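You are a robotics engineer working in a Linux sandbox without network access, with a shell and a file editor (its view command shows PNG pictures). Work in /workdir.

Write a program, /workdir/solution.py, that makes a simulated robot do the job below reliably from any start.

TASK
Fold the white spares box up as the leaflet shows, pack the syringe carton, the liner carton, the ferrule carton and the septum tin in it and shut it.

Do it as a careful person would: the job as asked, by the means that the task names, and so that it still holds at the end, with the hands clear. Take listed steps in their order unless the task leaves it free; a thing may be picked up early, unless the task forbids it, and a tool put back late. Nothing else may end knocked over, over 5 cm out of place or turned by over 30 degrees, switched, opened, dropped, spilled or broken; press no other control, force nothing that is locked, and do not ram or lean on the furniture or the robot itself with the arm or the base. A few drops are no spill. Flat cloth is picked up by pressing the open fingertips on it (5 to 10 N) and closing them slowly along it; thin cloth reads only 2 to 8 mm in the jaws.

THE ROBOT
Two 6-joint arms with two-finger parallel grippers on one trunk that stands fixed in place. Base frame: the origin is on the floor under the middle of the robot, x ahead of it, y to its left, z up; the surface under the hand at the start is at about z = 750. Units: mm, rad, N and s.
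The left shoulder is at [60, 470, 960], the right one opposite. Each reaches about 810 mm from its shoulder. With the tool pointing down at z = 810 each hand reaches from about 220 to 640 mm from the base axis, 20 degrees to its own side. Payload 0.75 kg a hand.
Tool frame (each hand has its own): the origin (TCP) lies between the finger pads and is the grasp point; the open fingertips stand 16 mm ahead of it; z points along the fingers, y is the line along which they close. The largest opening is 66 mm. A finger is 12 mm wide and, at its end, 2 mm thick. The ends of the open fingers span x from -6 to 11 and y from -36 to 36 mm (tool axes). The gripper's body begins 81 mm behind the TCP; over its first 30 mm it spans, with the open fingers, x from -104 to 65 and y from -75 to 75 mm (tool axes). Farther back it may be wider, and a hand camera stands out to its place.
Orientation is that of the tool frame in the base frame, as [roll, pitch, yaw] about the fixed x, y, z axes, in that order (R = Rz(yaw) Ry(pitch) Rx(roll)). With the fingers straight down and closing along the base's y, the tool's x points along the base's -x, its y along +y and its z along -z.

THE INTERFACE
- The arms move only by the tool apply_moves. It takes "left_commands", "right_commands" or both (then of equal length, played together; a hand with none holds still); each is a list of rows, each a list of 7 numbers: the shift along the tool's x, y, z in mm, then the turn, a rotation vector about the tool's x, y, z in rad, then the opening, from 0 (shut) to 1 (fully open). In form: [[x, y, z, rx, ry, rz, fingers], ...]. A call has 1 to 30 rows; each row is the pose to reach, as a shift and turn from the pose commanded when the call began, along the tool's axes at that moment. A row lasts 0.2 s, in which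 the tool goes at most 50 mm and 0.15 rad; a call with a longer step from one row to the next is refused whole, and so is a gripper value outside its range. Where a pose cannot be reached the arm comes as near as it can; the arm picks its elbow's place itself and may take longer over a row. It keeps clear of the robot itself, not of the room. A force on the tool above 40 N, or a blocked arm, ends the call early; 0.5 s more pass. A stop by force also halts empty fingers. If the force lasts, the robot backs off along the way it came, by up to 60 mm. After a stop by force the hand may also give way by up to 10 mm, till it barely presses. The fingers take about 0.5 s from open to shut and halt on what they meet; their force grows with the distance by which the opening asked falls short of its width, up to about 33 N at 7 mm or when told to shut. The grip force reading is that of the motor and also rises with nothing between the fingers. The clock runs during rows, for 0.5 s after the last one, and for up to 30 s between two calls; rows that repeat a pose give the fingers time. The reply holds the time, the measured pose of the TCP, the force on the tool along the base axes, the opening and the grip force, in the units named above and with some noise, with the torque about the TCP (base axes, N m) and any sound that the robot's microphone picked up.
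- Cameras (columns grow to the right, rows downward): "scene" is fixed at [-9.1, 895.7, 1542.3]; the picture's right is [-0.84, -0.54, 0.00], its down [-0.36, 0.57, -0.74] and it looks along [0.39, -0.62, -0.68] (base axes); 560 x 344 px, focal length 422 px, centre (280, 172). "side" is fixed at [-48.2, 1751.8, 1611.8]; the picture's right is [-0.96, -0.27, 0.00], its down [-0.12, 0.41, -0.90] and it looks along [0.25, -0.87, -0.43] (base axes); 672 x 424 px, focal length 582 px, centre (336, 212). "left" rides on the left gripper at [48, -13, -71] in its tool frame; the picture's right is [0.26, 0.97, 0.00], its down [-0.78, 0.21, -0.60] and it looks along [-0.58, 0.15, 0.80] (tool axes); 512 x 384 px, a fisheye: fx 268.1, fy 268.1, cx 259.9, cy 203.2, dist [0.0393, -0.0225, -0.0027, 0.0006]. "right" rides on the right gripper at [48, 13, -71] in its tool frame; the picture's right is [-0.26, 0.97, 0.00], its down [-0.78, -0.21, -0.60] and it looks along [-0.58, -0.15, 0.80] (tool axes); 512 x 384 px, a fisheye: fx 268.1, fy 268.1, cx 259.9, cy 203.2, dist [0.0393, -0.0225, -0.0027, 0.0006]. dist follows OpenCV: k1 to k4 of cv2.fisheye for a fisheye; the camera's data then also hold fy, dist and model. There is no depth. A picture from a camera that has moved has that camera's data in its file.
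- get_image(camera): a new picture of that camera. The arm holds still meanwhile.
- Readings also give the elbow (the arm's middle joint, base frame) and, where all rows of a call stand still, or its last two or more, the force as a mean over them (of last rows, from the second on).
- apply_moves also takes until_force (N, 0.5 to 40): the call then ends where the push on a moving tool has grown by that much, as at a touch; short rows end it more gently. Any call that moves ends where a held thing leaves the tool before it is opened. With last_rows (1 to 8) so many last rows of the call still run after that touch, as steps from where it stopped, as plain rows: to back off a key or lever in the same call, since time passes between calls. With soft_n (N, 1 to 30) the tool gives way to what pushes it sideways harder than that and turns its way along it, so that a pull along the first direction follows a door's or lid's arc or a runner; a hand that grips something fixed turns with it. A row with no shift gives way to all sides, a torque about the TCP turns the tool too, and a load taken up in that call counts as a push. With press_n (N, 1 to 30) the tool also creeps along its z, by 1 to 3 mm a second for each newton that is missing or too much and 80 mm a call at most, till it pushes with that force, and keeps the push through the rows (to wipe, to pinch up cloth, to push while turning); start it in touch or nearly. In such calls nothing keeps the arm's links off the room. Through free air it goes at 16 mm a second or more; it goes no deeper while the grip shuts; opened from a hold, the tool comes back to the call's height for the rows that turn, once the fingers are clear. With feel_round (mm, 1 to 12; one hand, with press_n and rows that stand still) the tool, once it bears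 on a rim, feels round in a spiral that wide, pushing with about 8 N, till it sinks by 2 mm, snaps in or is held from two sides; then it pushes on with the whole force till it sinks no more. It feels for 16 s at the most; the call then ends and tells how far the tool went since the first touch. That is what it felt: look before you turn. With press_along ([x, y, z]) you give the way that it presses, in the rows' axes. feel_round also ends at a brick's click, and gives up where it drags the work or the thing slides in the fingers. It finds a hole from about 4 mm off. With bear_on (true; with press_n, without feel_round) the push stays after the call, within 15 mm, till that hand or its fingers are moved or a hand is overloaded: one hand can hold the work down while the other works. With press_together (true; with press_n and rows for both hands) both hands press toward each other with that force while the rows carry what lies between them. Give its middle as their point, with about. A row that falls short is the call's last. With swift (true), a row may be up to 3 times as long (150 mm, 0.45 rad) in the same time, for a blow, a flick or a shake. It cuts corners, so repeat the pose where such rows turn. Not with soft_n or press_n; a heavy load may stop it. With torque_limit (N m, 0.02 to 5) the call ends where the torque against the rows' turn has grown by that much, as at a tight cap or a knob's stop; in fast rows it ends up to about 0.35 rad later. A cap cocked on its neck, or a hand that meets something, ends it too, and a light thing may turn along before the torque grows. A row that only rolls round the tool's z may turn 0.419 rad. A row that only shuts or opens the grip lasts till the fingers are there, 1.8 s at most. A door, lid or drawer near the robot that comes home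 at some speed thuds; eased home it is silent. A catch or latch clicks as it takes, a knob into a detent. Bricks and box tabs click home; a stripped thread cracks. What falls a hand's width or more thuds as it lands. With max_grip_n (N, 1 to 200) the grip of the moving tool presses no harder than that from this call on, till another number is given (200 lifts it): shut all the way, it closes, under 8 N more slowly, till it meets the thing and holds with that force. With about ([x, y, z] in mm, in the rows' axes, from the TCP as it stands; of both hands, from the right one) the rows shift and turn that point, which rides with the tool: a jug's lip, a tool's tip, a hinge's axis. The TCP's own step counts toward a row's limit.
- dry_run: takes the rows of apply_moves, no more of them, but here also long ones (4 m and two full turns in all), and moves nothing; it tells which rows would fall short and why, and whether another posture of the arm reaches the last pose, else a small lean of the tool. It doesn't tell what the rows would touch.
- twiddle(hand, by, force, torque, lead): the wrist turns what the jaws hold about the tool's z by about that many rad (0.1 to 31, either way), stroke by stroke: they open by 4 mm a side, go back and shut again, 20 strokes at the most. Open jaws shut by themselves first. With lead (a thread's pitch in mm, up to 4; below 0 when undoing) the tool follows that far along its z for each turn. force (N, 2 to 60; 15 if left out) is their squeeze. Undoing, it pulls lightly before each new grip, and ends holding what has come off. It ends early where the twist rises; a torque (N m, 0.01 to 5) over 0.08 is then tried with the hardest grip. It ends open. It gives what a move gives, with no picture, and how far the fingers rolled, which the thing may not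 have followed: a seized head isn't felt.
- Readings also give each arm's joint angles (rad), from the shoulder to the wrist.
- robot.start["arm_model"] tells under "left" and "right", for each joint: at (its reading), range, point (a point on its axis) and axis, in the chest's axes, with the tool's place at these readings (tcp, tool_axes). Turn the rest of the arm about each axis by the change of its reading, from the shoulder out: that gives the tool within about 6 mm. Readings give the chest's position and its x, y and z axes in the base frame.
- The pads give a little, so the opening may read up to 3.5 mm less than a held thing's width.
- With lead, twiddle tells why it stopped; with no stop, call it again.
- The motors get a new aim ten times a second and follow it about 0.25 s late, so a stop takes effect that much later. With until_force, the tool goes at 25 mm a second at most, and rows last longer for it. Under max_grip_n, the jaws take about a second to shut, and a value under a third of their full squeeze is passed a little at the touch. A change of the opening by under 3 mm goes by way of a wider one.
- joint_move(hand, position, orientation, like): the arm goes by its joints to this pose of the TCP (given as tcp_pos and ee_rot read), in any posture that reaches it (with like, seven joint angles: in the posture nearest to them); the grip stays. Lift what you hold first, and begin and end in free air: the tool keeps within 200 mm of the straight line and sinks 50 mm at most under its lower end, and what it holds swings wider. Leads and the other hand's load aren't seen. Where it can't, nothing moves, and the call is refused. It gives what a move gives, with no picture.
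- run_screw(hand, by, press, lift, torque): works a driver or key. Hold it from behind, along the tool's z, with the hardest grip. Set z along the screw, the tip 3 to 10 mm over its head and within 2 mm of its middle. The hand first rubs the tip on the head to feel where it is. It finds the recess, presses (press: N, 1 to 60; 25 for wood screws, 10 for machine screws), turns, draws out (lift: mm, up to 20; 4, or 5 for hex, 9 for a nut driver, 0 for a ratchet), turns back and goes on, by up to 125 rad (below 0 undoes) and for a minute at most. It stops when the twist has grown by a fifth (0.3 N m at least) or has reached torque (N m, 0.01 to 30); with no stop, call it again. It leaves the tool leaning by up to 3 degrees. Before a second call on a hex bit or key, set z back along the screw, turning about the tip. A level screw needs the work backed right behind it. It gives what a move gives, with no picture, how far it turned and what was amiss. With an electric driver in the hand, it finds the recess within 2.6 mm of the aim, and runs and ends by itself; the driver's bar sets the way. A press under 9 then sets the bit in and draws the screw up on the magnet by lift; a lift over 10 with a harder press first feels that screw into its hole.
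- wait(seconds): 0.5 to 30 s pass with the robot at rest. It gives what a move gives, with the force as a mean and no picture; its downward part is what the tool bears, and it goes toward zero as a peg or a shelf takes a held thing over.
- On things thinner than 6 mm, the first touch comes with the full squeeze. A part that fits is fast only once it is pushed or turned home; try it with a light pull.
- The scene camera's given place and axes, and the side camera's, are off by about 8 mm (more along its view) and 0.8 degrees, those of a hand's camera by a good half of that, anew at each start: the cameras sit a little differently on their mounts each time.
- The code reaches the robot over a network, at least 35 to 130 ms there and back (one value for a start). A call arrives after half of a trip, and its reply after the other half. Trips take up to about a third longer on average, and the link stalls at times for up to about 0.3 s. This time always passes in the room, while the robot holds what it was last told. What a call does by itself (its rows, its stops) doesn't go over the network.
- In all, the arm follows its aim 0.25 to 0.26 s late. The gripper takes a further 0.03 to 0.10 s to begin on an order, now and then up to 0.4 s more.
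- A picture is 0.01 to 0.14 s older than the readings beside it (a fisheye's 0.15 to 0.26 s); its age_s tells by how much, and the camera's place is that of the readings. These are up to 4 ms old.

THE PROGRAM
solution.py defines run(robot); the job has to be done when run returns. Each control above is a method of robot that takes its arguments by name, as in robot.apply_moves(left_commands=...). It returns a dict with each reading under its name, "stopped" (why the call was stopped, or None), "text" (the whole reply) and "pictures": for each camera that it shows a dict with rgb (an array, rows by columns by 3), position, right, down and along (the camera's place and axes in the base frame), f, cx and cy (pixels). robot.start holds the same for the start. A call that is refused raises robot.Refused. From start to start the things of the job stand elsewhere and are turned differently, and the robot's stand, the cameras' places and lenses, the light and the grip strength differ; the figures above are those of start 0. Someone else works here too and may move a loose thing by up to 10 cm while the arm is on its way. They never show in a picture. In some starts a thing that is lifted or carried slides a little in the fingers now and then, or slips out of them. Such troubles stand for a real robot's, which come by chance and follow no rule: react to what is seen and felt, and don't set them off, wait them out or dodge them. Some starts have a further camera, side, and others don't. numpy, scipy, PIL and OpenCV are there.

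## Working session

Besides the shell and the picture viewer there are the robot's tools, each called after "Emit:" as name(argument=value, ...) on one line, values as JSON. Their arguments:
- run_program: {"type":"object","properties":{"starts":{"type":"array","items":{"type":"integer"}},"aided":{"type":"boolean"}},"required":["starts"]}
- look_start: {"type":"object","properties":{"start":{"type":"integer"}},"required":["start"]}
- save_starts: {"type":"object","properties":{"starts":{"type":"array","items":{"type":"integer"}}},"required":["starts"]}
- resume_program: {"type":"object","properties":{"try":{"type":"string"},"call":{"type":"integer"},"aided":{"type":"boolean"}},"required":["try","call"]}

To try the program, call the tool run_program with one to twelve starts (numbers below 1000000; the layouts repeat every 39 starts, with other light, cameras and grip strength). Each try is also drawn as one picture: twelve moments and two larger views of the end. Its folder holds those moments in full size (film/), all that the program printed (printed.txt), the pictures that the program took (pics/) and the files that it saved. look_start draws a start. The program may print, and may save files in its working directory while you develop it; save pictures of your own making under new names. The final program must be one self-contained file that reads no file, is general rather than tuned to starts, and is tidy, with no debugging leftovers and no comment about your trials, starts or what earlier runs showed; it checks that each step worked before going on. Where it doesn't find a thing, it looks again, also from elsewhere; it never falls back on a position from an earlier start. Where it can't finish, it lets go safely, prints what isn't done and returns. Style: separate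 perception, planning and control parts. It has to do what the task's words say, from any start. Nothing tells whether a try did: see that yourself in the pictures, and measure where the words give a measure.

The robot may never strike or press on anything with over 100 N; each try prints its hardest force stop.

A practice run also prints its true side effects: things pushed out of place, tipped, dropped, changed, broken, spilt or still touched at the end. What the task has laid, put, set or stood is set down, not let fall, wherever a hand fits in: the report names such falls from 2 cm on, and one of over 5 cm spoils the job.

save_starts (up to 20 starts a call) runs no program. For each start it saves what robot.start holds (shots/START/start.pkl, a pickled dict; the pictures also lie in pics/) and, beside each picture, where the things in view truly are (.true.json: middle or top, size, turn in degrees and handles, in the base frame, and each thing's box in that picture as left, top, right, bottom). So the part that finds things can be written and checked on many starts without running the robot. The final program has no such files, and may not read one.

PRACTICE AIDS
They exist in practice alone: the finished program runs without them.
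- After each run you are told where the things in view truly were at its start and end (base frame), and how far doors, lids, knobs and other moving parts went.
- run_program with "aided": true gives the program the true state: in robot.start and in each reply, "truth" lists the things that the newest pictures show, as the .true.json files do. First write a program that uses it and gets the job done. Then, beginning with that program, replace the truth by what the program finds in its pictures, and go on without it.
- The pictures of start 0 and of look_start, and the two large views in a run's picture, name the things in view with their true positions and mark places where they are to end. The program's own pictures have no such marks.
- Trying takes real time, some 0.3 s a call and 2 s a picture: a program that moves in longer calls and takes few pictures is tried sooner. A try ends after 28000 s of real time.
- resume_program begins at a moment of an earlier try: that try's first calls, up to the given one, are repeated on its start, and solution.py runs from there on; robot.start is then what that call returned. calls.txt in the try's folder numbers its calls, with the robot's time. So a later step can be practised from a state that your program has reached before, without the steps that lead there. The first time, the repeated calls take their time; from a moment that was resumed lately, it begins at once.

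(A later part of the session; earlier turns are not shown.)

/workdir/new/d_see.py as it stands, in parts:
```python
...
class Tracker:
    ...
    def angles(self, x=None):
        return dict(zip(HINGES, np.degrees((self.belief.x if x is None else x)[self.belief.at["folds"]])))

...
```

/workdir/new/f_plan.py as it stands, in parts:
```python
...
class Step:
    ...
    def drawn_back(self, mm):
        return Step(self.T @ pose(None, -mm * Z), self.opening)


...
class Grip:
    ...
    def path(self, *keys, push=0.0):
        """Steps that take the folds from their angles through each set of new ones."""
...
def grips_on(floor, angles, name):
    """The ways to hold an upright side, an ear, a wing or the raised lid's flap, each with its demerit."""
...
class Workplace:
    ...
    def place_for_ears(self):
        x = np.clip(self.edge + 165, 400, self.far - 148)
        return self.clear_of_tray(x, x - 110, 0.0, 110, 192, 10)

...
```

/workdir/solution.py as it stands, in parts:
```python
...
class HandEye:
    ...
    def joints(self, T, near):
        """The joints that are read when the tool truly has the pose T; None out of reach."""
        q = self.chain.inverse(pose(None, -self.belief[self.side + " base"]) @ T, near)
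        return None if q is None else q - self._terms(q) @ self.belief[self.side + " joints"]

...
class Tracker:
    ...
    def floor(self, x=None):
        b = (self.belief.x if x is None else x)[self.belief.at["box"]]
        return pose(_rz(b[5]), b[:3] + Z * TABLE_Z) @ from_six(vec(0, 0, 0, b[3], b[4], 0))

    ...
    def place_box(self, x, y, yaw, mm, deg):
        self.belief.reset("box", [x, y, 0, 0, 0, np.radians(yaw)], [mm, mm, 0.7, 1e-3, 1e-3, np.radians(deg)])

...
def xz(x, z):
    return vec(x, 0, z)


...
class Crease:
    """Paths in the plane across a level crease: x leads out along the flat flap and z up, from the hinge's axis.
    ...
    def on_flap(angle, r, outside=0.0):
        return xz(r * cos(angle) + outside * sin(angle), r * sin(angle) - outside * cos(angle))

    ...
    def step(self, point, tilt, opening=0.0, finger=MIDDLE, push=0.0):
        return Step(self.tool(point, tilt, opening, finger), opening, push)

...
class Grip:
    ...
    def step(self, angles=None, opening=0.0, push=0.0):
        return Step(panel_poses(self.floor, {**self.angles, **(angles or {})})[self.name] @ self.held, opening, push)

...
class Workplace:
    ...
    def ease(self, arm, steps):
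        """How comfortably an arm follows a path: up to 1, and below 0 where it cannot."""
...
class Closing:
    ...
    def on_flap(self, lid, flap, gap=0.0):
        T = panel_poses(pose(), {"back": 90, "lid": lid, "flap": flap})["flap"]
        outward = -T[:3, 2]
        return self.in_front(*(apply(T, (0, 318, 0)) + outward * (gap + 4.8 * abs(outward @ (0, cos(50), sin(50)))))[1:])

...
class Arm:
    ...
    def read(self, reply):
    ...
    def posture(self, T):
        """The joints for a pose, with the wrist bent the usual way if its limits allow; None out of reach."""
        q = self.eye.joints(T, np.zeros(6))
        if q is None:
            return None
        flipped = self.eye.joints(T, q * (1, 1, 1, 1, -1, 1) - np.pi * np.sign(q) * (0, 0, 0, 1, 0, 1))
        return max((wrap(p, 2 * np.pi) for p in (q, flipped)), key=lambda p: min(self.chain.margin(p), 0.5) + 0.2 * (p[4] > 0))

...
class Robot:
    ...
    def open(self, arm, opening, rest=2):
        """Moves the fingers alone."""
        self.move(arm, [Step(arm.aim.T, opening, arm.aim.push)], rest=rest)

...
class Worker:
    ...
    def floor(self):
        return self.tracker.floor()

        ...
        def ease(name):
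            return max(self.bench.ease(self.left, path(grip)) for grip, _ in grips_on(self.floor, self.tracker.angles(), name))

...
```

```bash
cd /workdir; export SKIP='go jump let_go wait' HIDE='lb rb' W=170; ./tq 095 348 335 440
```

```text
336 pin_floor L(-26,11,10 w20 F5) @389,239,1,y-11 
337 pin_floor L(-26,11,6 w19 F16) 
339 approach_ R(-55,-146,74 w48 F5) 
340 sweep R(-54,-23,75 w27 F16) sl80 sr80 f95 t51 i28 lf120 rf126
341 insist f94 t52 i29 rf123
342 insist sl81 i31 lf121 rf124
343 sweep R(-54,-26,71 w25 F13) sr81 i32 lf120
344 unpin_flo L(-23,11,83 w19 F-7) sl82 i34
346 shut_wall L(48,-67,61 w56 F4) R(-55,-28,69 w25 F13) sl83 sr83 f93 t50 i40 lf121
347 shut_wall L(49,-65,58 w51 g2 F28) t45 i48 lf120
348 insist L(50,-64,58 w42 F6) R(-53,-29,68 w27 F1) @390,236,0,y-12 sl84 sr84 STOP (left hand): force at 44 N (the re
Trying again to lock the front wall: stopped in row 4 (left hand): the force on the tool passed its limit at 44 N (the readings are from after the stop); the commanded po
358 SEE see l 30 0.88 d(3,6,y0) f55/53 t52/28!! i21/24 rf87/93!!
360 SEE see l 28 0.84 d(3,6,y0) f46/53!! t42/28!! i51/24!! rf87/93!!
362 SEE see r 15 0.90 d(3,7,y1) f52/53 t42/28!! i49/24!! rf87/93!!
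365 SEE take l 22 0.91 d(2,6,y1) t43/28!! i53/24!! rf86/93!!
366 take L(95,-1,37 w26 F3) R(77,-640,211 w66 F-2) @398,255,0,y-14 f53 t28 i24 rf93 lf90 sr83
367 take L(95,-2,36 w2 g21 F3) sl83 sr82
368 slide L(91,-21,38 w2 g21 F-2) @387,234,1,y-11 sr81
369 release L(95,-1,37 w22 F-1) R(47,-619,210 w66 F-2) 
370 release L(107,0,99 w22 F-7) 
372 SEE slide l 27 0.85 d(4,5,y1) t44/28!! i55/24!! rf86/93!!
374 SEE see l 30 0.88 d(3,5,y0) f48/53?!! t42/28?!! i49/24!! rf87/93!!
376 SEE see r 15 0.89 d(3,6,y0) f51/53 t44/28!! i49/24!! rf87/93!!
378 pin_floor L(-25,12,10 w20 F5) 
379 pin_floor L(-25,11,7 w19 F21) R(-54,-219,112 w66 F3) f52
381 approach_ R(-55,-77,92 w28 F5) f63 t36 i30
382 sweep R(-54,-28,65 w26 F13) sl84 sr87 f91 t53 i45 lf97 rf114
383 insist i47
384 insist sr88 i48
385 insist R(-54,-28,59 w25 F13) sr89 i54 lf96 rf111
386 sweep R(-54,-33,58 w25 F12) sl85 sr90 f87 t62 i50 lf90 rf103
387 unpin_flo L(-24,12,82 w20 F-7) f86 t63 i48
389 shut_wall L(49,-66,61 w56 F6) sl86 t70 i42 lf89 rf102 sr91
390 shut_wall L(46,-66,39 w50 F6) sl87 t71 i50 b-1 rf97
391 insist L(45,-68,25 w44 F5) R(-56,-34,56 w25 F11) sl88 sr88 f88 t84 i53 b-2 rf89
392 insist @384,232,2,y-10 sl89 sr89 f87 t87 i49
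393 shut_wall L(49,-65,28 w42 g2 F4) R(-55,-46,81 w28 F-6) @381,232,0,y-8 f88 t86 i48 b0 lf90 rf90
394 shut_wall L(47,-79,21 w21 g21 F5) @382,229,0,y-10 sl90 sr90 f89 t94 i67
395 press_hom L(45,-78,26 w19 g16 F-6) @381,231,3,y-11 t87 i77 b2
396 beside L(48,-81,22 w19 g16 F8) @383,228,0,y-11 sl89 sr89 t86 i78 b0
397 press_hom R(-54,-47,59 w27 F10) i79
399 beside t85 i80
400 press_hom t84 i81
402 beside i82
403 press_hom R(-54,-47,58 w25 F18) 
404 beside t83 i83
406 press_hom i84
407 beside t82
409 press_hom R(-53,-47,58 w23 F25) i85
411 latch L(48,-83,22 w16 g20 F10) R(-56,-111,114 w28 F-5) sl88 sr88 t80 i88
412 release L(49,-84,21 w40 F5) @381,217,0,y-11 f87 t74 i69 lf89 rf89
413 release L(78,-78,92 w40 F-1) @406,228,0,y-7 sl84 sr83 f53 t53 i50 lf88 rf88
415 SEE see l 19 0.79 d(-1,6,y-0) f59/53!! t47/53!! i50/50 sr110/83?!!
417 SEE see r 15 0.82 d(2,6,y1) f53/53 t48/53!! i52/50 sr111/83!!
419 pin_floor L(-26,10,11 w20 F5) 
420 pin_floor L(-26,10,7 w19 F19) 
422 approach_ R(-56,-70,85 w28 F4) 
423 sweep R(-54,-29,63 w26 F14) sl91 sr92 f80 t56 i55 lf116 rf123
424 insist lf115
425 insist sl90 f82 t52 i58 lf113 rf124
426 sweep f79 i61 lf108 rf120
427 sweep R(-53,-33,62 w24 F12) f77 i62 lf105 rf117
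428 unpin_flo L(-25,11,82 w20 F-7) i63 lf104 rf116
430 shut_wall L(48,-66,61 w56 F5) f77 t49 i66 rf114 lf103
431 shut_wall L(47,-71,52 w51 g2 F22) t41 i75 lf102 rf113
432 insist L(48,-70,52 w62 F2) R(-55,-34,62 w27 F3) t48 i68 lf101 rf112 STOP (left hand): force at 40 N (the re
Trying again to lock the front wall: stopped in row 4 (left hand): the force on the tool passed its limit at 40 N (the readings are from after the stop); the commanded po
```

```bash
cd /workdir; export SKIP='go jump let_go wait' HIDE='lb rb' W=170; for a in "321 222 236" "321 266 290" "328 259 272" "328 285 305" "339 237 250" "339 280 300" "323 248 268" "341 277 295" "326 234 256" "349 239 260"; do echo "== $a"; ./tq 095 $a | grep -v SEE; done
```

```text
== 321 222 236
222 pin_floor L(-24,13,10 w20 F6) @387,234,4,y-10 b2
223 pin_floor L(-25,13,6 w19 F20) @387,234,0,y-10 f7 t3 i3 b0
224 sweep R(-53,-25,73 w28 F16) sl79 sr79 f95 t47 i30 lf118 rf125
225 insist sr78 t48 i31 rf122
226 insist sl80 sr79 i32 lf119
227 sweep R(-53,-26,70 w26 F14) f94 i34
228 sweep R(-54,-29,69 w26 F12) sr80 i35
229 unpin_flo L(-24,13,82 w20 F-8) sl81 i36 lf120
231 shut_wall L(46,-70,61 w56 F4) sl82 sr82 i39 rf123
232 shut_wall L(48,-69,58 w50 F26) R(-53,-31,66 w27 F12) @388,231,0,y-11 sl83 sr83 f93 t43 i48
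233 insist L(49,-68,58 w44 g4 F38) t42 i50
234 insist L(49,-69,58 w44 F2) R(-52,-32,66 w28 F2) t44 i48 STOP (left hand): force at 43 N (the re
Trying again to lock the front wall: stopped in row 2 (left hand): the force on the tool passed its limit at 43 N (the readings are from after the stop); the commanded po
== 321 266 290
267 approach_ L(-24,12,7 w19 F17) R(-55,-98,88 w28 F4) @367,238,0,y-11 f53 t29 i28
268 sweep R(-53,-27,66 w27 F12) sr83 f92 t45 i49 lf107 rf106
269 insist i50
270 insist R(-53,-27,63 w27 F17) sl84 sr84 t42 i56 lf106 rf105
271 sweep R(-53,-31,60 w26 F10) f90 t32 i74 lf102 rf101
272 unpin_flo L(-23,12,82 w20 F-8) sl86 sr85 f89 t42 i66 lf100 rf100
274 shut_wall L(48,-67,62 w56 F4) R(-56,-33,57 w26 F13) sr86 f88 t52 i58 lf99 rf98 sl87
275 shut_wall L(46,-65,36 w50 F4) sl88 sr87 f86 t64 i60 lf90 rf89
276 insist L(45,-67,24 w43 F6) @364,237,2,y-11 sl87 f87 t65 i74 b-1 lf89
277 insist L(48,-66,26 w44 F3) t66 i71
278 shut_wall R(-57,-46,78 w28 F-6) @360,235,0,y-9 f88 t65 b0 lf90 rf91
279 shut_wall L(47,-80,19 w8 g19 F4) @362,239,1,y-11 sl88 sr88 f90 t69 i111 rf90
280 beside L(47,-81,19 w12 F5) @362,236,1,y-11 t67 i109
281 press_hom R(-56,-47,60 w27 F11) t68 i108
282 beside L(48,-82,19 w8 g22 F9) t71 i109
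283 beside L(47,-82,18 w12 F5) t72 i107
284 press_hom sl89 sr89 t75 i104
285 beside L(47,-82,18 w8 g23 F6) t76
286 beside L(47,-83,18 w12 F6) t78 i101
287 press_hom R(-56,-47,58 w26 F18) t80 i100 heard: click, click
288 latch R(-56,-111,112 w28 F-5) i99
289 release L(47,-83,18 w40 F3) 
290 release L(77,-78,90 w40 F0) 
== 328 259 272
260 approach_ L(-26,12,7 w20 F24) R(-56,-149,68 w50 F6) @360,232,0,y-11 
261 sweep R(-55,-23,74 w27 F15) sr81 f94 t53 i29 lf116 rf123
262 insist sl82 i30 rf120
263 insist f93 i32 rf121
264 sweep R(-55,-26,68 w25 F11) sl83 sr83 f92 t51 i40 lf115 rf120
265 unpin_flo L(-26,12,80 w21 F-7) sl84 sr84 t52 i41 lf116 rf121
267 shut_wall L(47,-69,62 w56 F5) sl85 sr86 t52 i44
268 shut_wall L(47,-67,55 w51 g2 F30) R(-55,-29,65 w27 F11) @360,229,0,y-11 sl86 t44 i54 lf114 rf120
269 insist L(48,-68,55 w46 g4 F4) R(-54,-28,66 w27 F-2) @361,225,0,y-13 sr87 f91 t48 i52 lf115 rf119 STOP (left hand): force at 40 N (the re
Trying again to lock the front wall: stopped in row 4 (left hand): the force on the tool passed its limit at 40 N (the readings are from after the stop); the commanded po
== 328 285 305
286 approach_ L(-25,11,8 w19 F24) R(-56,-104,101 w28 F3) @366,236,0,y-15 
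287 sweep R(-54,-24,61 w27 F12) sr89 f91 t53 i51 lf96 rf114
288 insist R(-54,-24,59 w27 F12) sr90 t52 i55 lf95 rf113
289 insist f90 t55 i52 rf110
290 insist sl85 t56 i51 lf94
291 sweep R(-54,-30,58 w25 F12) f85 t61 i50 lf89 rf104
292 unpin_flo L(-24,11,81 w20 F-8) t62 rf103
294 shut_wall L(48,-68,60 w56 F4) sl86 t65 i47
295 shut_wall L(46,-66,37 w50 F5) sl87 f86 t68 i56 b-1 rf94
296 insist L(44,-68,25 w41 F6) @363,234,2,y-14 sl88 sr88 f87 t78 i62 b-2 rf89
297 insist L(47,-68,24 w42 g3 F2) sl89 sr89 t80 i59 b-1
298 insist L(51,-64,27 w46 F3) R(-56,-32,55 w26 F11) @360,234,1,y-12 f88 t85 i48 b0
299 insist L(46,-65,26 w44 F2) t86 i51
300 shut_wall L(44,-67,23 w47 F0) R(-57,-45,81 w28 F-6) @356,229,0,y-11 f87 t83 i52
301 shut_wall L(49,-77,20 w18 g22 F10) @361,232,0,y-12 f89 i83 lf90 rf90
302 press_hom L(48,-78,26 w13 g17 F-4) @362,233,3,y-13 sl88 sr88 t72 i101
303 beside L(49,-79,21 w13 g9 F9) @363,233,0,y-13 i102
304 press_hom R(-56,-45,61 w27 F10) 
305 beside L(49,-80,20 w9 g19 F7) f90 i108
== 339 237 250
238 approach_ L(-24,10,6 w19 F20) R(-54,-151,66 w52 F6) @363,233,0,y-10 
239 sweep R(-54,-24,79 w27 F19) sl73 sr73 f100 t49 i17 lf133 rf141
240 insist t50 lf135 rf138
241 insist sl74 sr72 t51 lf136
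242 sweep t52 i18 lf137
243 sweep R(-54,-28,75 w25 F16) sr73 f99 t54 lf138 rf139
244 unpin_flo L(-25,12,84 w20 F-7) sl75 sr74 t55 lf139 rf140
246 shut_wall L(48,-68,63 w56 F7) sl76 sr76 t57 lf142 rf142
247 shut_wall L(49,-66,61 w51 g3 F36) R(-55,-29,72 w26 F15) sl77 sr77 t56 i21 lf144 rf145
248 insist L(50,-66,62 w47 F0) R(-55,-29,73 w27 F3) f98 t58 i20 rf144 STOP (left hand): force at 48 N (the re
Trying again to lock the front wall: stopped in row 3 (left hand): the force on the tool passed its limit at 48 N (the readings are from after the stop); the commanded po
== 339 280 300
281 approach_ L(-23,12,7 w19 F20) R(-55,-82,93 w28 F4) @362,235,0,y-10 f68 t38 i10
282 sweep R(-52,-27,77 w27 F20) sl80 sr80 f94 t43 i37 lf110 rf112
283 insist i40 lf111
284 insist R(-52,-24,74 w26 F19) sl81 sr81 f93 i43 rf113
285 sweep R(-52,-27,71 w25 F14) sl82 sr82 f92 i48 lf110 rf111
286 sweep R(-53,-30,72 w25 F13) f89 i52 lf106 rf107
287 unpin_flo L(-23,11,81 w20 F-8) R(-53,-32,69 w25 F12) @361,231,0,y-10 sl84 sr84 f92 t45 i51 lf111 rf112
289 shut_wall L(47,-68,59 w56 F3) R(-55,-33,65 w25 F12) sl86 sr86 i57 lf110 rf111 f91
290 shut_wall L(47,-68,50 w50 F22) R(-55,-34,63 w26 F13) sr87 t38 i69 lf108 rf109
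291 insist L(47,-69,24 w57 F4) R(-55,-35,59 w26 F12) sl87 f88 t68 i58 lf91 rf91
292 insist L(48,-66,25 w37 F4) @352,235,2,y-5 t70 i75 b-2 lf89 rf89
293 shut_wall L(48,-64,25 w43 F2) R(-57,-45,82 w28 F-7) @349,232,0,y-3 i69 b0
294 shut_wall L(48,-81,20 w11 g5 F6) @352,232,0,y-6 sl88 sr88 f90 t69 i109 lf90 rf90
295 beside @355,232,0,y-8 t66 i114
296 press_hom L(48,-83,17 w12 F4) R(-55,-46,63 w26 F12) t69 i109
297 beside L(48,-84,17 w8 g18 F6) i111
298 beside L(48,-83,17 w12 F3) t70 i109
299 press_hom t72 i107
300 beside L(48,-83,17 w9 g19 F7) t73
== 323 248 268
249 approach_ L(-25,12,7 w18 F24) R(-56,-150,67 w51 F4) @359,232,0,y-10 
250 sweep R(-55,-25,69 w26 F13) sr82 f92 t50 i38 lf108 rf112
251 insist sl83 sr83 i39 rf111
252 insist R(-54,-26,66 w26 F14) t49 i43
253 insist sr84 i44
254 sweep R(-54,-28,64 w25 F10) sl84 f91 t46 i51 lf105 rf109
255 sweep R(-54,-32,63 w25 F10) f88 t45 i57 lf100 rf104
256 unpin_flo L(-22,12,85 w19 F-7) R(-55,-34,60 w26 F8) @357,226,0,y-10 sl86 sr86 f91 i59 lf105 rf108
258 shut_wall L(48,-68,61 w55 F4) R(-57,-36,56 w26 F10) sr89 t52 i56 lf104 sl87
259 shut_wall L(46,-67,38 w50 F7) sl86 sr87 f90 t62 i57 lf93 rf95
260 insist L(45,-70,27 w42 F8) @354,226,0,y-9 sl87 f89 t64 i72 lf92 rf92
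261 insist L(46,-69,23 w43 g3 F5) t68 i71 lf91 rf91
262 insist L(49,-64,24 w44 g2 F2) @352,229,1,y-7 f87 t72 i66 lf89 rf89
263 insist f88
264 shut_wall R(-55,-45,83 w27 F-6) f87
265 shut_wall L(46,-81,18 w9 g14 F4) sl88 sr88 f90 t70 i110 lf90 rf90
266 beside L(47,-82,17 w15 g2 F5) @354,228,0,y-10 f89 t67 i105
267 press_hom L(47,-82,16 w12 g6 F4) R(-54,-46,59 w26 F10) f90 t70
268 beside L(47,-83,16 w9 g14 F5) t71 i109
== 341 277 295
277 pin_floor L(-26,12,9 w20 F6) @389,233,3,y-10 
278 pin_floor L(-25,12,6 w19 F21) R(-55,-152,28 w66 F3) @389,233,0,y-10 f6 t3 b0
279 sweep R(-54,-26,68 w26 F15) sl83 f92 t49 i42 lf109 rf106
280 insist t50
281 insist sl84 i43
282 insist sr84 i45 lf108
283 sweep R(-54,-29,63 w24 F12) sl85 f91 t43 i58 lf106 rf103
284 sweep R(-54,-34,58 w25 F12) sl87 sr86 f85 t61 i53 lf93 rf92
285 unpin_flo L(-23,12,82 w20 F-7) sr87 t62 i52 lf92
287 shut_wall L(49,-65,61 w56 F4) sl88 sr88 f83 t73 i43 lf89 rf89
288 shut_wall L(46,-66,39 w49 F8) f84 t70 i55 b-1
289 insist L(46,-67,26 w44 F7) @388,230,2,y-11 sl89 sr89 f86 t73 i64 b-2
290 shut_wall L(46,-69,25 w47 F4) R(-57,-48,73 w28 F-6) @386,224,0,y-10 i62 b0
291 shut_wall L(48,-80,20 w16 g15 F5) sl88 sr88 f89 t78 i90 lf90 rf90
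292 press_hom L(47,-79,27 w10 g14 F-5) @388,229,4,y-11 f90 t70 i108 b2
293 beside L(48,-81,23 w13 g3 F9) @388,228,0,y-11 f89 t71 i103 b0
294 press_hom R(-56,-48,61 w26 F12) f90
295 beside L(48,-82,22 w10 g14 F8) t70 i107
== 326 234 256
234 pin_floor L(-23,15,10 w20 F4) @385,230,3,y-11 
235 pin_floor L(-25,15,6 w20 F21) @384,230,0,y-11 f6 b0
236 sweep R(-54,-27,61 w28 F9) sl90 sr90 f89 t85 i17 lf99 rf99
237 insist t86 rf98
238 sweep R(-53,-31,54 w26 F4) sl91 sr91 f87 t94 i19 lf91 rf92
239 unpin_flo L(-23,12,83 w20 F-8) lf90 rf90
241 shut_wall L(54,-60,70 w54 F14) R(-45,-35,54 w25 F7) @389,224,2,y-11 f88 t97 i15 b-2
242 shut_wall L(46,-67,34 w50 F8) R(-48,-35,53 w27 F7) i23 b0
243 insist L(44,-68,19 w44 F6) i41
244 insist L(48,-67,27 w46 F4) i33
245 shut_wall L(48,-67,27 w41 g3 F3) R(-51,-47,82 w28 F-6) @386,221,1,y-10 sl90 sr90 i34
246 shut_wall L(44,-82,16 w16 g27 F7) sl88 sr88 f89 t78 i91
247 press_hom L(45,-81,24 w9 g33 F-6) @386,223,5,y-12 f90 t70 i109
248 beside L(44,-83,11 w12 F4) @386,222,0,y-12 
249 press_hom R(-49,-48,62 w28 F14) 
250 beside L(44,-84,11 w8 g24 F4) t73 i107
251 beside L(45,-84,10 w11 F3) sl89 sr89 t82 i97 heard: click, click
252 press_hom t83 lf91 rf91
253 latch R(-51,-112,116 w28 F-5) i96 lf90 rf90
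254 release L(44,-85,10 w40 F3) 
255 release L(73,-79,85 w40 F-0) 
== 349 239 260
239 pin_floor L(-24,13,10 w20 F5) R(-56,-151,32 w66 F4) @390,233,4,y-10 
240 pin_floor L(-24,13,6 w20 F16) @390,233,0,y-10 f7 t3 i3 b0
241 sweep R(-56,-24,67 w27 F10) sl85 sr85 f90 t64 i28 lf102 rf104
242 insist t65
243 insist R(-56,-28,57 w27 F8) sl87 sr88 f88 t66 i46 lf95 rf96
244 insist f86 t67 i45 lf94 rf95
245 insist R(-56,-28,59 w28 F6) sr87 f87 i41
246 sweep R(-56,-32,56 w26 F3) sl88 sr88 f84 t72 i44 lf89 rf90
247 unpin_flo L(-25,14,80 w20 F-8) 
249 shut_wall L(50,-67,60 w56 F5) @388,229,0,y-11 t80 i36 rf89 sl89 sr89
250 shut_wall L(45,-67,38 w50 F7) f85 t81 i42
251 insist L(45,-68,25 w44 F6) @386,224,0,y-11 f87 t88 i47
252 insist L(48,-68,25 w43 g2 F2) R(-56,-34,53 w28 F3) 
253 shut_wall R(-58,-44,87 w28 F-5) sl90 sr90 f88 i46 lf90 rf90
254 shut_wall L(47,-79,20 w18 g29 F7) sl89 sr89 f89 t86 i79
255 press_hom L(46,-80,27 w9 g18 F-3) @388,228,5,y-11 sl88 sr88 f90 t72 i108
256 beside L(48,-82,25 w13 g9 F13) @389,224,0,y-11 f89 t74 i98
257 press_hom R(-57,-46,60 w27 F8) t73
258 beside L(49,-83,25 w9 g18 F12) f90 t70 i109
259 beside L(48,-83,18 w11 F4) 
```

```bash
cd /workdir; cat pk.py | head -40; cat edges.json; export SKIP='go jump let_go wait' HIDE='lb rb' W=150; ./tq 095 313 150 260 | tail -40; grep -h BENCH runs/095_*/more.txt
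```

```text
import sys,pickle,time,json,numpy as np
sys.path.insert(0,'/workdir'); from lay import things
g={'__name__':'s'}; exec(open('solution.py').read(),g); globals().update({k:v for k,v in g.items() if k[0]!='_'})
d=pickle.load(open('runs/094_start339/state_wings.pkl','rb'))
class L: start={**d['start'],'pictures':None}
R=Robot(L); b=Workplace(); R.tracker.belief.x,R.tracker.belief.P=d['x'],d['P']
E={5:224,8:275,10:224,15:224,20:180,23:275,25:180,26:224,28:180,30:180,35:275,38:180,**{int(k):v for k,v in json.load(open('edges.json')).items()}}
for s in map(int,sys.argv[1:]):
    T=things(s); t=T.get('grey picking tray')
    if not t or any(th.name not in T for th in THINGS): print(s,'no truth'); continue
    b.edge=E[s]; b.tray=Patch(t['centre'][:2],t['yaw']+90,d['tray'][2]); R.tracker.place_box(*b.place_for_lid(),1,1)
    P=Packer(R,b); P.places={th:Patch(T[th.name]['centre'][:2],T[th.name]['yaw'],th.size,TRAY_FLOOR) for th in THINGS}
    out=''; t0=time.time()
    for th in sorted(THINGS,key=lambda th:np.linalg.norm(P.places[th].middle-R.left.chain.shoulder[:2])):
        plan,o=P.plan(th),P.places[th]; sl=plan.slot(th,o.size); m=plan.transfer(R.left,th,o,sl)[0]; out+=f" | {th.name[:4]} {m:.2f}"
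        if m<=0.25:
            h,spot=plan.handover((R.right,R.left),th,o); out+=f" H{h:.2f}"+('!!!' if max(h,m)<0.25 else '')
        P.places[th]=sl
    print(s,np.round(b.place_for_lid()),out,f"{time.time()-t0:.0f}s",flush=True)
{"0": 180, "14": 180, "17": 264, "21": 274, "3": 180, "6": 180, "2": 274, "12": 180, "16": 180, "18": 180, "24": 180, "32": 275, "34": 180, "36": 277, "37": 272, "1": 276, "4": 223, "7": 180, "9": 222, "11": 227, "13": 221, "19": 224, "22": 180, "27": 227, "29": 275, "31": 227, "33": 221}204 SEE take l 15 0.85 d(-1,6,y0)
205 take L(97,0,39 w26 F4) R(-172,-684,200 w66 F2) 
206 take L(97,0,38 w2 g33 F6) @443,306,0,y4 sr80
207 slide L(72,-19,41 w2 g33 F-5) @420,285,2,y4 
208 release L(98,0,42 w22 F-6) R(-152,-663,201 w66 F2) 
209 release L(106,0,99 w22 F-7) 
211 SEE slide l 25 0.89 d(2,5,y1)
213 SEE look_at_flap l 4 0.93 d(-1,3,y2) sr80/80
215 SEE take l 18 0.89 d(-1,5,y0)
216 take L(97,0,40 w26 F5) R(-148,-665,199 w66 F1) 
217 take L(97,-0,40 w2 g33 F7) sr82
218 slide L(117,5,41 w2 g34 F1) @438,298,1,y0 
219 release L(97,1,42 w22 F-1) R(-118,-688,200 w66 F1) f0
220 release L(104,-0,102 w22 F-6) 
222 SEE slide l 23 0.88 d(1,5,y0)
224 SEE look_at_flap l 9 0.91 d(3,4,y1) sl77/80
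226 SEE take l 16 0.85 d(-1,6,y0)
227 take L(98,1,40 w26 F4) 
228 take L(98,1,39 w2 g33 F4) sr81
229 slide L(101,25,42 w2 g33 F-5) @441,324,3,y0 sr80
230 release L(97,0,43 w22 F-5) R(-119,-715,199 w66 F1) 
231 release L(107,-0,102 w22 F-7) 
233 SEE slide l 23 0.86 d(1,5,y0)
235 SEE take l 18 0.88 d(2,4,y-0)
236 take L(-63,82,46 w26 F4) R(-120,-712,199 w66 F0) 
237 take L(-62,83,46 w2 g33 F4) 
238 roll L(-87,41,42 w2 g33 F12) @442,321,0,y-1 sl77
240 roll L(-60,79,47 w2 g33 F-5) sl78
241 release L(-61,79,46 w22 F-6) sl77
242 release L(-74,79,103 w22 F-9) 
244 SEE look_at_ear l 24 0.90 d(2,5,y0) lb86/87
246 SEE take l 8 0.79 d(1,5,y0)
247 take L(59,86,45 w26 F5) R(-112,-711,199 w66 F0) 
248 take L(59,85,44 w2 g33 F7) 
249 roll L(87,41,40 w2 g33 F4) @450,313,0,y4 
251 roll L(60,79,46 w2 g33 F-5) @455,310,2,y5 b-1
252 release L(60,79,47 w22 F-5) b0
253 release L(66,79,105 w22 F-7) 
255 SEE look_at_ear l 14 0.86 d(1,5,y1) rb82/82
Trying again to turn an ear in: the left arm has no room for the move
BENCH edge 276 tray [ 456. -152.] 82.0 ([453.0, -156.0, 756.0], 171.0)
BENCH edge 273 tray [448. -96.] 6.0 ([447.0, -97.0, 756.0], 96.0)
BENCH edge 223 tray [ 416. -224.] 166.0 ([419.0, -231.0, 756.0], 76.0)
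BENCH edge 226 tray [ 428. -108.] 150.0 ([431.0, -109.0, 756.0], 61.0)
BENCH edge 180 tray [ 380. -248.] 62.0 ([373.0, -255.0, 756.0], 151.0)
BENCH edge 180 tray [344.   4.] 168.0 ([347.0, 1.0, 756.0], 79.0)
BENCH edge 228 tray [ 464. -120.] 62.0 ([462.0, -119.0, 756.0], 153.0)
BENCH edge 275 tray [ 492. -216.] 156.0 ([494.0, -218.0, 756.0], 67.0)
BENCH edge 278 tray [492. -48.] 134.0 ([481.0, -57.0, 756.0], 42.0)
BENCH edge 272 tray [ 524. -116.] 178.0 ([521.0, -125.0, 756.0], 87.0)
```

```bash
cd /workdir; export SKIP='go jump let_go wait' HIDE='lb rb' W=190; ./tq 095 314 30 130 | cut -c1-190; cat new/b_kin.py
```

```text
30 SEE look_at_flap l 15 0.92 d(-2,2,y1) sr-1/0
31 pinch L(114,-0,8 w66 F4) R(91,-670,211 w66 F-1) @421,287,0,y-16 
32 pinch L(112,-0,3 w65 F14) 
33 pinch L(113,0,2 w65 F20) 
41 pinch L(113,-0,2 w62 g9 F19) sr1
42 pinch L(107,-1,18 w57 F18) sr3
43 pinch L(118,-0,62 w66 F3) @416,289,0,y-16 
45 SEE look_at_flap l 15 0.94 d(-2,2,y0) sr5/3
46 pinch L(115,-1,9 w66 F5) R(97,-671,212 w66 F-0) 
47 pinch L(113,0,3 w66 F14) 
49 pinch L(113,0,2 w65 F19) 
55 pinch L(113,0,2 w65 F24) 
58 pinch L(113,-0,2 w63 g16 F21) sr4
59 pinch L(108,-1,18 w60 g7 F19) sr40
61 pinch L(120,0,64 w66 F1) @412,291,0,y-16 sr18
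63 SEE look_at_flap l 15 0.94 d(-2,2,y-0) sr19/18
64 pinch L(112,1,10 w66 F3) R(109,-670,213 w66 F-1) 
65 pinch L(111,1,3 w66 F12) 
66 pinch L(111,1,2 w66 F18) 
73 pinch L(110,1,2 w61 g10 F18) sr19
74 pinch L(104,0,17 w56 F20) 
75 pinch L(116,1,61 w66 F2) @408,292,1,y-16 
77 SEE look_at_flap l 16 0.94 d(-2,2,y-0) sr20/19
79 fork L(121,-1,13 w49 F4) 
80 fork L(124,-2,6 w26 g3 F3) sr18
81 fork L(98,1,26 w9 g23 F3) R(116,-669,213 w66 F-1) @387,302,0,y-17 sr46
82 bend L(77,-0,40 w10 g25 F10) @391,298,0,y-15 sr92
Trying again to fold a side up: left hand out of reach, approached as far as the arm can: row 11 (row 11: the arm can't take that pose from this posture; short by 2.0 mm and 0.07 rad)
90 SEE look_at_flap l 7 0.89 d(-3,2,y-0) sr43/44
92 SEE look_at_flap l 15 0.91 d(-3,1,y-0) sr44/44
94 SEE drag l 17 0.90 d(-2,-0,y-0)
95 drag L(2,-0,11 w66 F5) R(177,-668,211 w66 F0) @368,308,1,y-18 sr44
96 drag L(-2,1,3 w66 F22) 
97 drag L(53,-2,3 w66 F16) @419,290,0,y-17 sr43
98 drag L(1,-1,81 w66 F-7) R(122,-665,212 w66 F1) 
100 SEE slide l 29 0.92 d(-2,-0,y0)
102 fork L(112,-0,24 w38 F4) 
103 fork L(114,-1,14 w17 g3 F3) R(110,-668,210 w66 F1) sr42
104 fork L(95,0,18 w2 g32 F4) sr74
105 bend L(73,0,17 w2 g32 F-0) @409,292,0,y-15 sr122
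Trying again to fold a side up: left hand out of reach, approached as far as the arm can: row 11 (row 11: the arm can't take that pose from this posture; short by 2.0 mm and 0.07 rad)
113 SEE look_at_flap l 6 0.93 d(-2,2,y-1) sr60/60
115 SEE look_at_flap l 14 0.88 d(-2,1,y-1) sr60/60
117 SEE drag l 21 0.95 d(-2,-1,y-0)
118 drag L(-1,-1,10 w66 F5) R(150,-668,208 w66 F1) @382,301,1,y-17 sl1 sr60
119 drag L(-4,0,3 w66 F20) 
120 drag L(37,1,3 w66 F16) @419,290,0,y-16 
121 drag L(2,-0,81 w66 F-7) R(109,-669,208 w66 F1) 
123 SEE slide l 23 0.88 d(-3,-1,y-1)
125 fork L(106,0,35 w31 F4) R(105,-671,207 w66 F0) 
126 fork L(106,0,25 w8 F4) sr63
127 fork L(99,0,27 w2 g33 F8) sr75
128 bend L(76,-1,25 w2 g33 F-2) sr124
Trying again to fold a side up: left hand out of reach, approached as far as the arm can: row 11 (row 11: the arm can't take that pose from this posture; short by 2.0 mm and 0.07 rad)


# =====================================================================================
# Kinematics of one arm
# =====================================================================================

UPPER_ARM, ELBOW_OFFSET, FOREARM, WRIST_TO_TCP = 300.0, 60.0, 300.0, 199.8
TIP = 16.0          # the fingertips' place along the tool's z
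FULL_OPENING = 66.0


def _ry(a):
    c, s = np.cos(a), np.sin(a)
    return np.array([[c, 0, s], [0, 1, 0], [-s, 0, c]])


def _rz(a):
    c, s = np.cos(a), np.sin(a)
    return np.array([[c, -s, 0], [s, c, 0], [0, 0, 1]])


class Chain:
    """Six joints (rad): waist, shoulder, elbow, forearm roll, wrist pitch, wrist roll."""

    USED = [0, 1, 3, 4, 5, 6]

    def __init__(self, start, side):
        model = start["arm_model"][side]
        self.shoulder = np.add(start["chest position"], model["point"][1])
        self.limits = np.array(model["range"])[self.USED]
        mirror = np.sign(model["axis"][0][2])
        self.sign = vec(mirror, 1, 1, mirror, 1, mirror)

    def frames(self, q):
        """Elbow, wrist and the turn of every link."""
        a = q * self.sign
        R0 = _rz(a[0])
        R1 = R0 @ _ry(a[1])
        R2 = R1 @ _ry(a[2])
        R3 = R2 @ _rz(a[3])
        R4 = R3 @ _ry(a[4])
        elbow = self.shoulder + R1 @ vec(ELBOW_OFFSET, 0, UPPER_ARM)
        return elbow, elbow + FOREARM * R2[:, 2], (R0, R1, R2, R3, R4, R4 @ _rz(a[5]))

    def forward(self, q):
        _, wrist, turns = self.frames(q)
        return pose(turns[5], wrist + WRIST_TO_TCP * turns[5][:, 2])

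    def jacobian(self, q, point):
        """Speed of a point of the hand (3 rows) and of its turn (3 rows) for each joint."""
        elbow, wrist, turns = self.frames(q)
        axes = np.array([R[:, k] for R, k in zip(turns, (2, 1, 1, 2, 1, 2))]) * self.sign[:, None]
        pivots = np.array([self.shoulder, self.shoulder, elbow, wrist, wrist, wrist])
        return np.vstack([np.cross(axes, point - pivots).T, axes.T])

    def inverse(self, T, near):
        """The joints for a pose, in the posture nearest to the given one; None out of reach."""
        w = T[:3, 3] - WRIST_TO_TCP * T[:3, 2] - self.shoulder
        heading, r = np.arctan2(w[1], w[0]), np.hypot(w[0], w[1])
        upper, d = np.hypot(UPPER_ARM, ELBOW_OFFSET), np.linalg.norm(w)
        if d > upper + FOREARM - 1:
            return None
        skew = np.arctan2(ELBOW_OFFSET, UPPER_ARM)
        shoulder = np.arctan2(r, w[2]) - np.arccos((upper**2 + d * d - FOREARM**2) / (2 * upper * d)) - skew
        elbow = np.arccos((d * d - upper**2 - FOREARM**2) / (2 * upper * FOREARM)) + skew
        M = (_rz(heading) @ _ry(shoulder + elbow)).T @ T[:3, :3]
        options = []
        for s in (1, -1):
            a = vec(heading, shoulder, elbow, np.arctan2(s * M[1, 2], s * M[0, 2]),
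                    s * np.arccos(np.clip(M[2, 2], -1, 1)), np.arctan2(s * M[2, 1], -s * M[2, 0]))
            q = a * self.sign
            options.append(near + (q - near + np.pi) % (2 * np.pi) - np.pi)
        return min(options, key=lambda q: np.abs(q - near).sum())

    def margin(self, q):
        """How far (rad) the joints keep from their limits."""
        if q is None:
            return -1.0
        return float(np.min(np.minimum(q - self.limits[:, 0], self.limits[:, 1] - q)))
```

```bash
cd /workdir; cat > off.py <<'EOF'
import sys,pickle,time,json,numpy as np
def load(path):
    g={'__name__':'s'}; exec(open('solution.py').read(),g)
    d=pickle.load(open(path,'rb'))
    class L: start={**d['start'],'pictures':None}
    R=g['Robot'](L); b=g['Workplace'](); R.tracker.belief.x,R.tracker.belief.P=d['x'],d['P']
    b.edge=d['edge']; b.tray=d['tray'] and g['Patch'](*d['tray'])
    return {k:v for k,v in g.items() if k[0]!='_'},R,b
EOF
cat > s1.py <<'EOF'
from off import *
g,R,b=load('runs/095_start314/state_tray.pkl'); globals().update(g)
arm=R.left
for name,places in (('side_r',[(x,290,yaw) for x in (385,405,420) for yaw in (-20,-15,-8,0,10,20)]),('side_l',[(x,305,y) for x in (410,425,440,455) for y in (-6,0,6)])):
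  for x,y,yaw in places:
    R.tracker.place_box(x,y,yaw,1,1); fl=R.tracker.floor(); out=''
    ways=[((flip,lean),abs(lean)*1.5) for lean in (0,-10,10,-18,18) for flip in (1,-1)]
    res=[]
    for (flip,lean),cost in ways:
        c=Crease(fl,name,flip,lean=lean)
        p=[c.step(xz(25-0.9*t,5+0.3*t),t,50-0.8*t) for t in range(-14,57,7)]
        e=b.ease(arm,p)
        if e<-1: continue
        q=arm.posture(p[0].T); w=9; sp=0
        for a in np.linspace(76,146,36):
            q2=arm.eye.joints(c.step(c.on_flap(a,35),a-90).T,q)
            if q2 is None: break
            if a>76: sp=max(sp,abs(q2[3]-q[3])/np.radians(2))
            q=q2; w=min(w,abs(q[4]))
        res.append((e-cost/100,flip,lean,e,w,sp))
    res.sort(reverse=True)
    print(name,x,yaw,' | '.join(f"f{f} l{l} e{e:.2f} w{w:.2f} s{s:.1f}" for m,f,l,e,w,s in res[:4]))
EOF
python3 s1.py
```

```text
side_r 385 -20 f1 l10 e0.91 w0.34 s5.3 | f1 l0 e0.61 w0.10 s18.0 | f-1 l0 e0.59 w0.09 s19.5 | f1 l18 e0.28 w0.52 s3.2
side_r 385 -15 f1 l10 e0.90 w0.39 s4.4 | f1 l0 e0.74 w0.16 s11.8 | f1 l-10 e0.66 w0.10 s18.5 | f1 l18 e0.28 w0.57 s2.8
side_r 385 -8 f1 l0 e0.90 w0.23 s7.8 | f1 l10 e0.92 w0.46 s3.6 | f-1 l-10 e0.53 w0.03 s40.7 | f1 l-10 e0.53 w0.03 s30.0
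side_r 385 0 f1 l0 e1.00 w0.31 s5.5 | f1 l10 e0.94 w0.54 s2.9 | f1 l-10 e0.49 w0.07 s23.4 | f-1 l-10 e0.47 w0.06 s25.2
side_r 385 10 f1 l0 e1.00 w0.41 s3.9 | f1 l10 e0.94 w0.65 s2.2 | f1 l-10 e0.66 w0.17 s10.1 | f1 l-18 e0.44 w0.05 s37.1
side_r 385 20 f1 l0 e1.00 w0.51 s2.9 | f1 l10 e0.94 w0.74 s1.8 | f1 l-10 e0.89 w0.26 s6.1 | f1 l-18 e0.52 w0.07 s26.3
side_r 405 -20 f1 l0 e0.52 w0.09 s20.5 | f-1 l0 e0.51 w0.08 s22.6 | f1 l10 e0.59 w0.32 s5.5 | f-1 l-10 e0.23 w0.17 s11.0
side_r 405 -15 f1 l0 e0.68 w0.15 s12.8 | f1 l10 e0.58 w0.38 s4.6 | f1 l18 e0.28 w0.56 s2.9 | f-1 l-18 e0.28 w0.30 s5.9
side_r 405 -8 f1 l0 e0.79 w0.22 s8.2 | f1 l10 e0.60 w0.45 s3.7 | f-1 l-10 e0.54 w0.04 s35.4 | f1 l-10 e0.53 w0.03 s43.1
side_r 405 0 f1 l0 e0.91 w0.31 s5.6 | f1 l10 e0.66 w0.54 s2.9 | f1 l-10 e0.58 w0.07 s25.8 | f-1 l-10 e0.56 w0.06 s30.0
side_r 405 10 f1 l0 e1.00 w0.41 s3.9 | f1 l10 e0.80 w0.65 s2.3 | f1 l-10 e0.69 w0.17 s9.9 | f1 l18 e0.28 w0.83 s1.6
side_r 405 20 f1 l0 e1.00 w0.51 s2.9 | f1 l10 e0.94 w0.75 s1.8 | f1 l-10 e0.90 w0.27 s5.9 | f1 l-18 e0.43 w0.07 s24.1
side_r 420 -20 f-1 l0 e0.41 w0.07 s24.6 | f1 l0 e0.40 w0.08 s22.4 | f-1 l-10 e0.36 w0.18 s10.3 | f1 l10 e0.29 w0.32 s5.7
side_r 420 -15 f1 l0 e0.43 w0.14 s13.4 | f1 l10 e0.27 w0.37 s4.7 | f-1 l-18 e0.28 w0.31 s5.7 | f1 l18 e0.09 w0.55 s2.9
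side_r 420 -8 f1 l0 e0.52 w0.22 s8.3 | f-1 l-10 e0.47 w0.05 s39.5 | f1 l-10 e0.46 w0.03 s43.6 | f1 l10 e0.29 w0.45 s3.8
side_r 420 0 f1 l0 e0.65 w0.31 s5.7 | f1 l-10 e0.53 w0.07 s26.2 | f-1 l-10 e0.52 w0.06 s29.0 | f1 l10 e0.36 w0.54 s3.0
side_r 420 10 f1 l0 e0.86 w0.41 s3.9 | f1 l-10 e0.73 w0.17 s10.0 | f1 l10 e0.53 w0.65 s2.3 | f1 l-18 e0.48 w0.04 s35.0
side_r 420 20 f1 l0 e1.00 w0.52 s2.9 | f1 l-10 e0.92 w0.28 s5.9 | f1 l10 e0.56 w0.75 s1.8 | f1 l-18 e0.40 w0.08 s20.8
side_l 410 -6 f-1 l0 e0.41 w0.36 s2.6 | f-1 l10 e0.10 w0.24 s0.1 | f1 l10 e0.07 w0.23 s0.2 | f1 l18 e0.14 w0.29 s3.6
side_l 410 0 f-1 l0 e0.41 w0.41 s2.7 | f1 l10 e-0.28 w0.22 s1.8 | f-1 l-10 e-0.28 w0.61 s1.8 | f-1 l10 e-0.29 w0.23 s2.0
side_l 410 6 f-1 l0 e0.41 w0.45 s2.6 | f-1 l-10 e0.07 w0.67 s1.7 | f-1 l-18 e0.14 w0.84 s1.2 | f-1 l10 e-0.38 w0.24 s3.6
side_l 425 -6 f1 l0 e0.41 w0.37 s2.4 | f-1 l0 e0.41 w0.37 s2.4 | f1 l10 e0.52 w0.26 s0.3 | f-1 l10 e0.51 w0.26 s0.1
side_l 425 0 f-1 l0 e0.51 w0.41 s2.5 | f-1 l-10 e0.54 w0.62 s1.8 | f-1 l10 e0.45 w0.24 s1.6 | f1 l10 e0.43 w0.24 s1.4
side_l 425 6 f-1 l0 e0.41 w0.46 s2.5 | f-1 l-10 e0.55 w0.67 s1.7 | f-1 l10 e0.24 w0.25 s3.1 | f-1 l18 e0.36 w0.16 s2.4
side_l 440 -6 f1 l0 e0.84 w0.38 s2.2 | f-1 l0 e0.82 w0.38 s2.2 | f-1 l-10 e0.71 w0.56 s1.9 | f1 l10 e0.58 w0.28 s0.4
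side_l 440 0 f-1 l0 e0.86 w0.42 s2.4 | f-1 l-10 e0.71 w0.62 s1.8 | f-1 l10 e0.51 w0.27 s1.2 | f1 l10 e0.50 w0.26 s1.1
side_l 440 6 f-1 l0 e0.91 w0.47 s2.4 | f-1 l-10 e0.73 w0.68 s1.6 | f-1 l10 e0.57 w0.27 s2.6 | f1 l10 e0.54 w0.26 s2.6
side_l 455 -6 f1 l0 e0.66 w0.39 s1.9 | f-1 l0 e0.64 w0.40 s2.0 | f-1 l18 e0.79 w0.35 s2.5 | f-1 l10 e0.64 w0.30 s0.3
side_l 455 0 f1 l0 e0.70 w0.43 s2.2 | f-1 l0 e0.68 w0.44 s2.2 | f-1 l18 e0.79 w0.28 s2.4 | f-1 l10 e0.58 w0.29 s1.0
side_l 455 6 f-1 l0 e0.73 w0.48 s2.2 | f-1 l10 e0.62 w0.29 s2.2 | f1 l10 e0.59 w0.28 s2.2 | f-1 l-10 e0.54 w0.69 s1.6
```

```bash
cd /workdir; cat > s2.py <<'EOF'
from off import *
g,R,b=load('runs/095_start313/state_tray.pkl'); globals().update(g)
arm=R.left
ang=dict(R.tracker.angles()); ang.update(side_l=80,side_r=80)
for edge in (180,225,276):
  b.edge=edge; print('edge',edge,b.place_for_ears())
  x0,y0,_=b.place_for_ears()
  for name in ('ear_lb','ear_rb','ear_rf','ear_lf'):
    print(name)
    for yaw in (-6,0,6):
      out=''
      for dy in (-25,0,20):
        for dx in (-15,0,15):
          R.tracker.place_box(x0+dx,y0+dy,yaw,1,1); fl=R.tracker.floor()
          e=max(b.ease(arm,[gr.step(opening=40).drawn_back(60),gr.step()]+gr.path({name:166})) for gr,_ in grips_on(fl,ang,name))
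          out+=f" {e:5.2f}"
        out+=' |'
      print('  yaw',yaw,out)
EOF
python3 s2.py
```

```text
edge 180 (np.float64(400.0), np.float64(290.0), 0.0)
ear_lb
  yaw -6   1.00  1.00  1.00 |  1.00  1.00  1.00 |  1.00  1.00  1.00 |
  yaw 0   1.00  1.00  1.00 |  1.00  1.00  1.00 |  1.00  1.00  1.00 |
  yaw 6  -0.08  0.92  1.00 |  0.06  1.00  1.00 |  0.21  1.00  1.00 |
ear_rb
  yaw -6   1.00  1.00  0.03 |  1.00  1.00  0.03 |  1.00  1.00  0.03 |
  yaw 0   1.00  1.00  0.52 |  1.00  1.00  0.52 |  1.00  1.00  0.52 |
  yaw 6   1.00  1.00  1.00 |  1.00  1.00  1.00 |  1.00  1.00  1.00 |
ear_rf
  yaw -6   0.86  0.57  0.14 |  1.00  0.90  0.61 |  1.00  1.00  0.86 |
  yaw 0   0.82  0.51 -0.01 |  1.00  0.84  0.52 |  1.00  1.00  0.52 |
  yaw 6   0.81  0.48 -0.10 |  1.00  0.80  0.03 |  1.00  1.00  0.03 |
ear_lf
  yaw -6   1.00  1.00  1.00 |  1.00  1.00  1.00 |  1.00  1.00  1.00 |
  yaw 0   1.00  1.00  1.00 |  1.00  1.00  1.00 |  1.00  1.00  1.00 |
  yaw 6   1.00  1.00  1.00 |  1.00  1.00  1.00 |  1.00  1.00  1.00 |
edge 225 (np.float64(400.0), np.float64(290.0), 0.0)
ear_lb
  yaw -6   1.00  1.00  1.00 |  1.00  1.00  1.00 |  1.00  1.00  1.00 |
  yaw 0   1.00  1.00  1.00 |  1.00  1.00  1.00 |  1.00  1.00  1.00 |
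  yaw 6  -0.08  0.92  1.00 |  0.06  1.00  1.00 |  0.21  1.00  1.00 |
ear_rb
  yaw -6   1.00  1.00  1.00 |  1.00  1.00  1.00 |  1.00  1.00  1.00 |
  yaw 0   1.00  1.00  1.00 |  1.00  1.00  1.00 |  1.00  1.00  1.00 |
  yaw 6   1.00  1.00  1.00 |  1.00  1.00  1.00 |  1.00  1.00  1.00 |
ear_rf
  yaw -6   0.86  0.57  0.14 |  1.00  0.90  0.61 |  1.00  1.00  0.86 |
  yaw 0   0.82  0.51 -0.01 |  1.00  0.84  0.52 |  1.00  1.00  0.77 |
  yaw 6   0.81  0.48 -0.10 |  1.00  0.80  0.47 |  1.00  1.00  0.72 |
ear_lf
  yaw -6   1.00  1.00  1.00 |  1.00  1.00  1.00 |  1.00  1.00  1.00 |
  yaw 0   1.00  1.00  1.00 |  1.00  1.00  1.00 |  1.00  1.00  1.00 |
  yaw 6   1.00  1.00  1.00 |  1.00  1.00  1.00 |  1.00  1.00  1.00 |
edge 276 (np.float64(441.0), np.float64(331.0), 0.0)
ear_lb
  yaw -6   1.00  1.00  1.00 |  1.00  1.00  1.00 |  1.00  1.00  1.00 |
  yaw 0   1.00  1.00  1.00 |  1.00  1.00  1.00 |  1.00  1.00  1.00 |
  yaw 6   1.00  1.00  1.00 |  1.00  1.00  1.00 |  1.00  1.00  1.00 |
ear_rb
  yaw -6   1.00  1.00  1.00 |  1.00  1.00  1.00 |  1.00  1.00  1.00 |
  yaw 0   1.00  1.00  1.00 |  1.00  1.00  1.00 |  1.00  1.00  1.00 |
  yaw 6   1.00  1.00  1.00 |  1.00  1.00  1.00 |  1.00  1.00  1.00 |
ear_rf
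  yaw -6   0.58  0.13 -2.00 |  0.87  0.56  0.05 |  1.00  0.78  0.42 |
  yaw 0   0.47 -2.00 -2.00 |  0.77  0.41 -2.00 |  0.95  0.65  0.21 |
  yaw 6   0.39 -2.00 -2.00 |  0.70  0.29 -2.00 |  0.88  0.54 -0.02 |
ear_lf
  yaw -6   1.00  1.00  1.00 |  1.00  1.00  1.00 |  1.00  1.00  1.00 |
  yaw 0   1.00  1.00  1.00 |  1.00  1.00  1.00 |  1.00  1.00  1.00 |
  yaw 6   1.00  1.00  1.00 |  1.00  1.00  1.00 |  1.00  1.00  1.00 |
```

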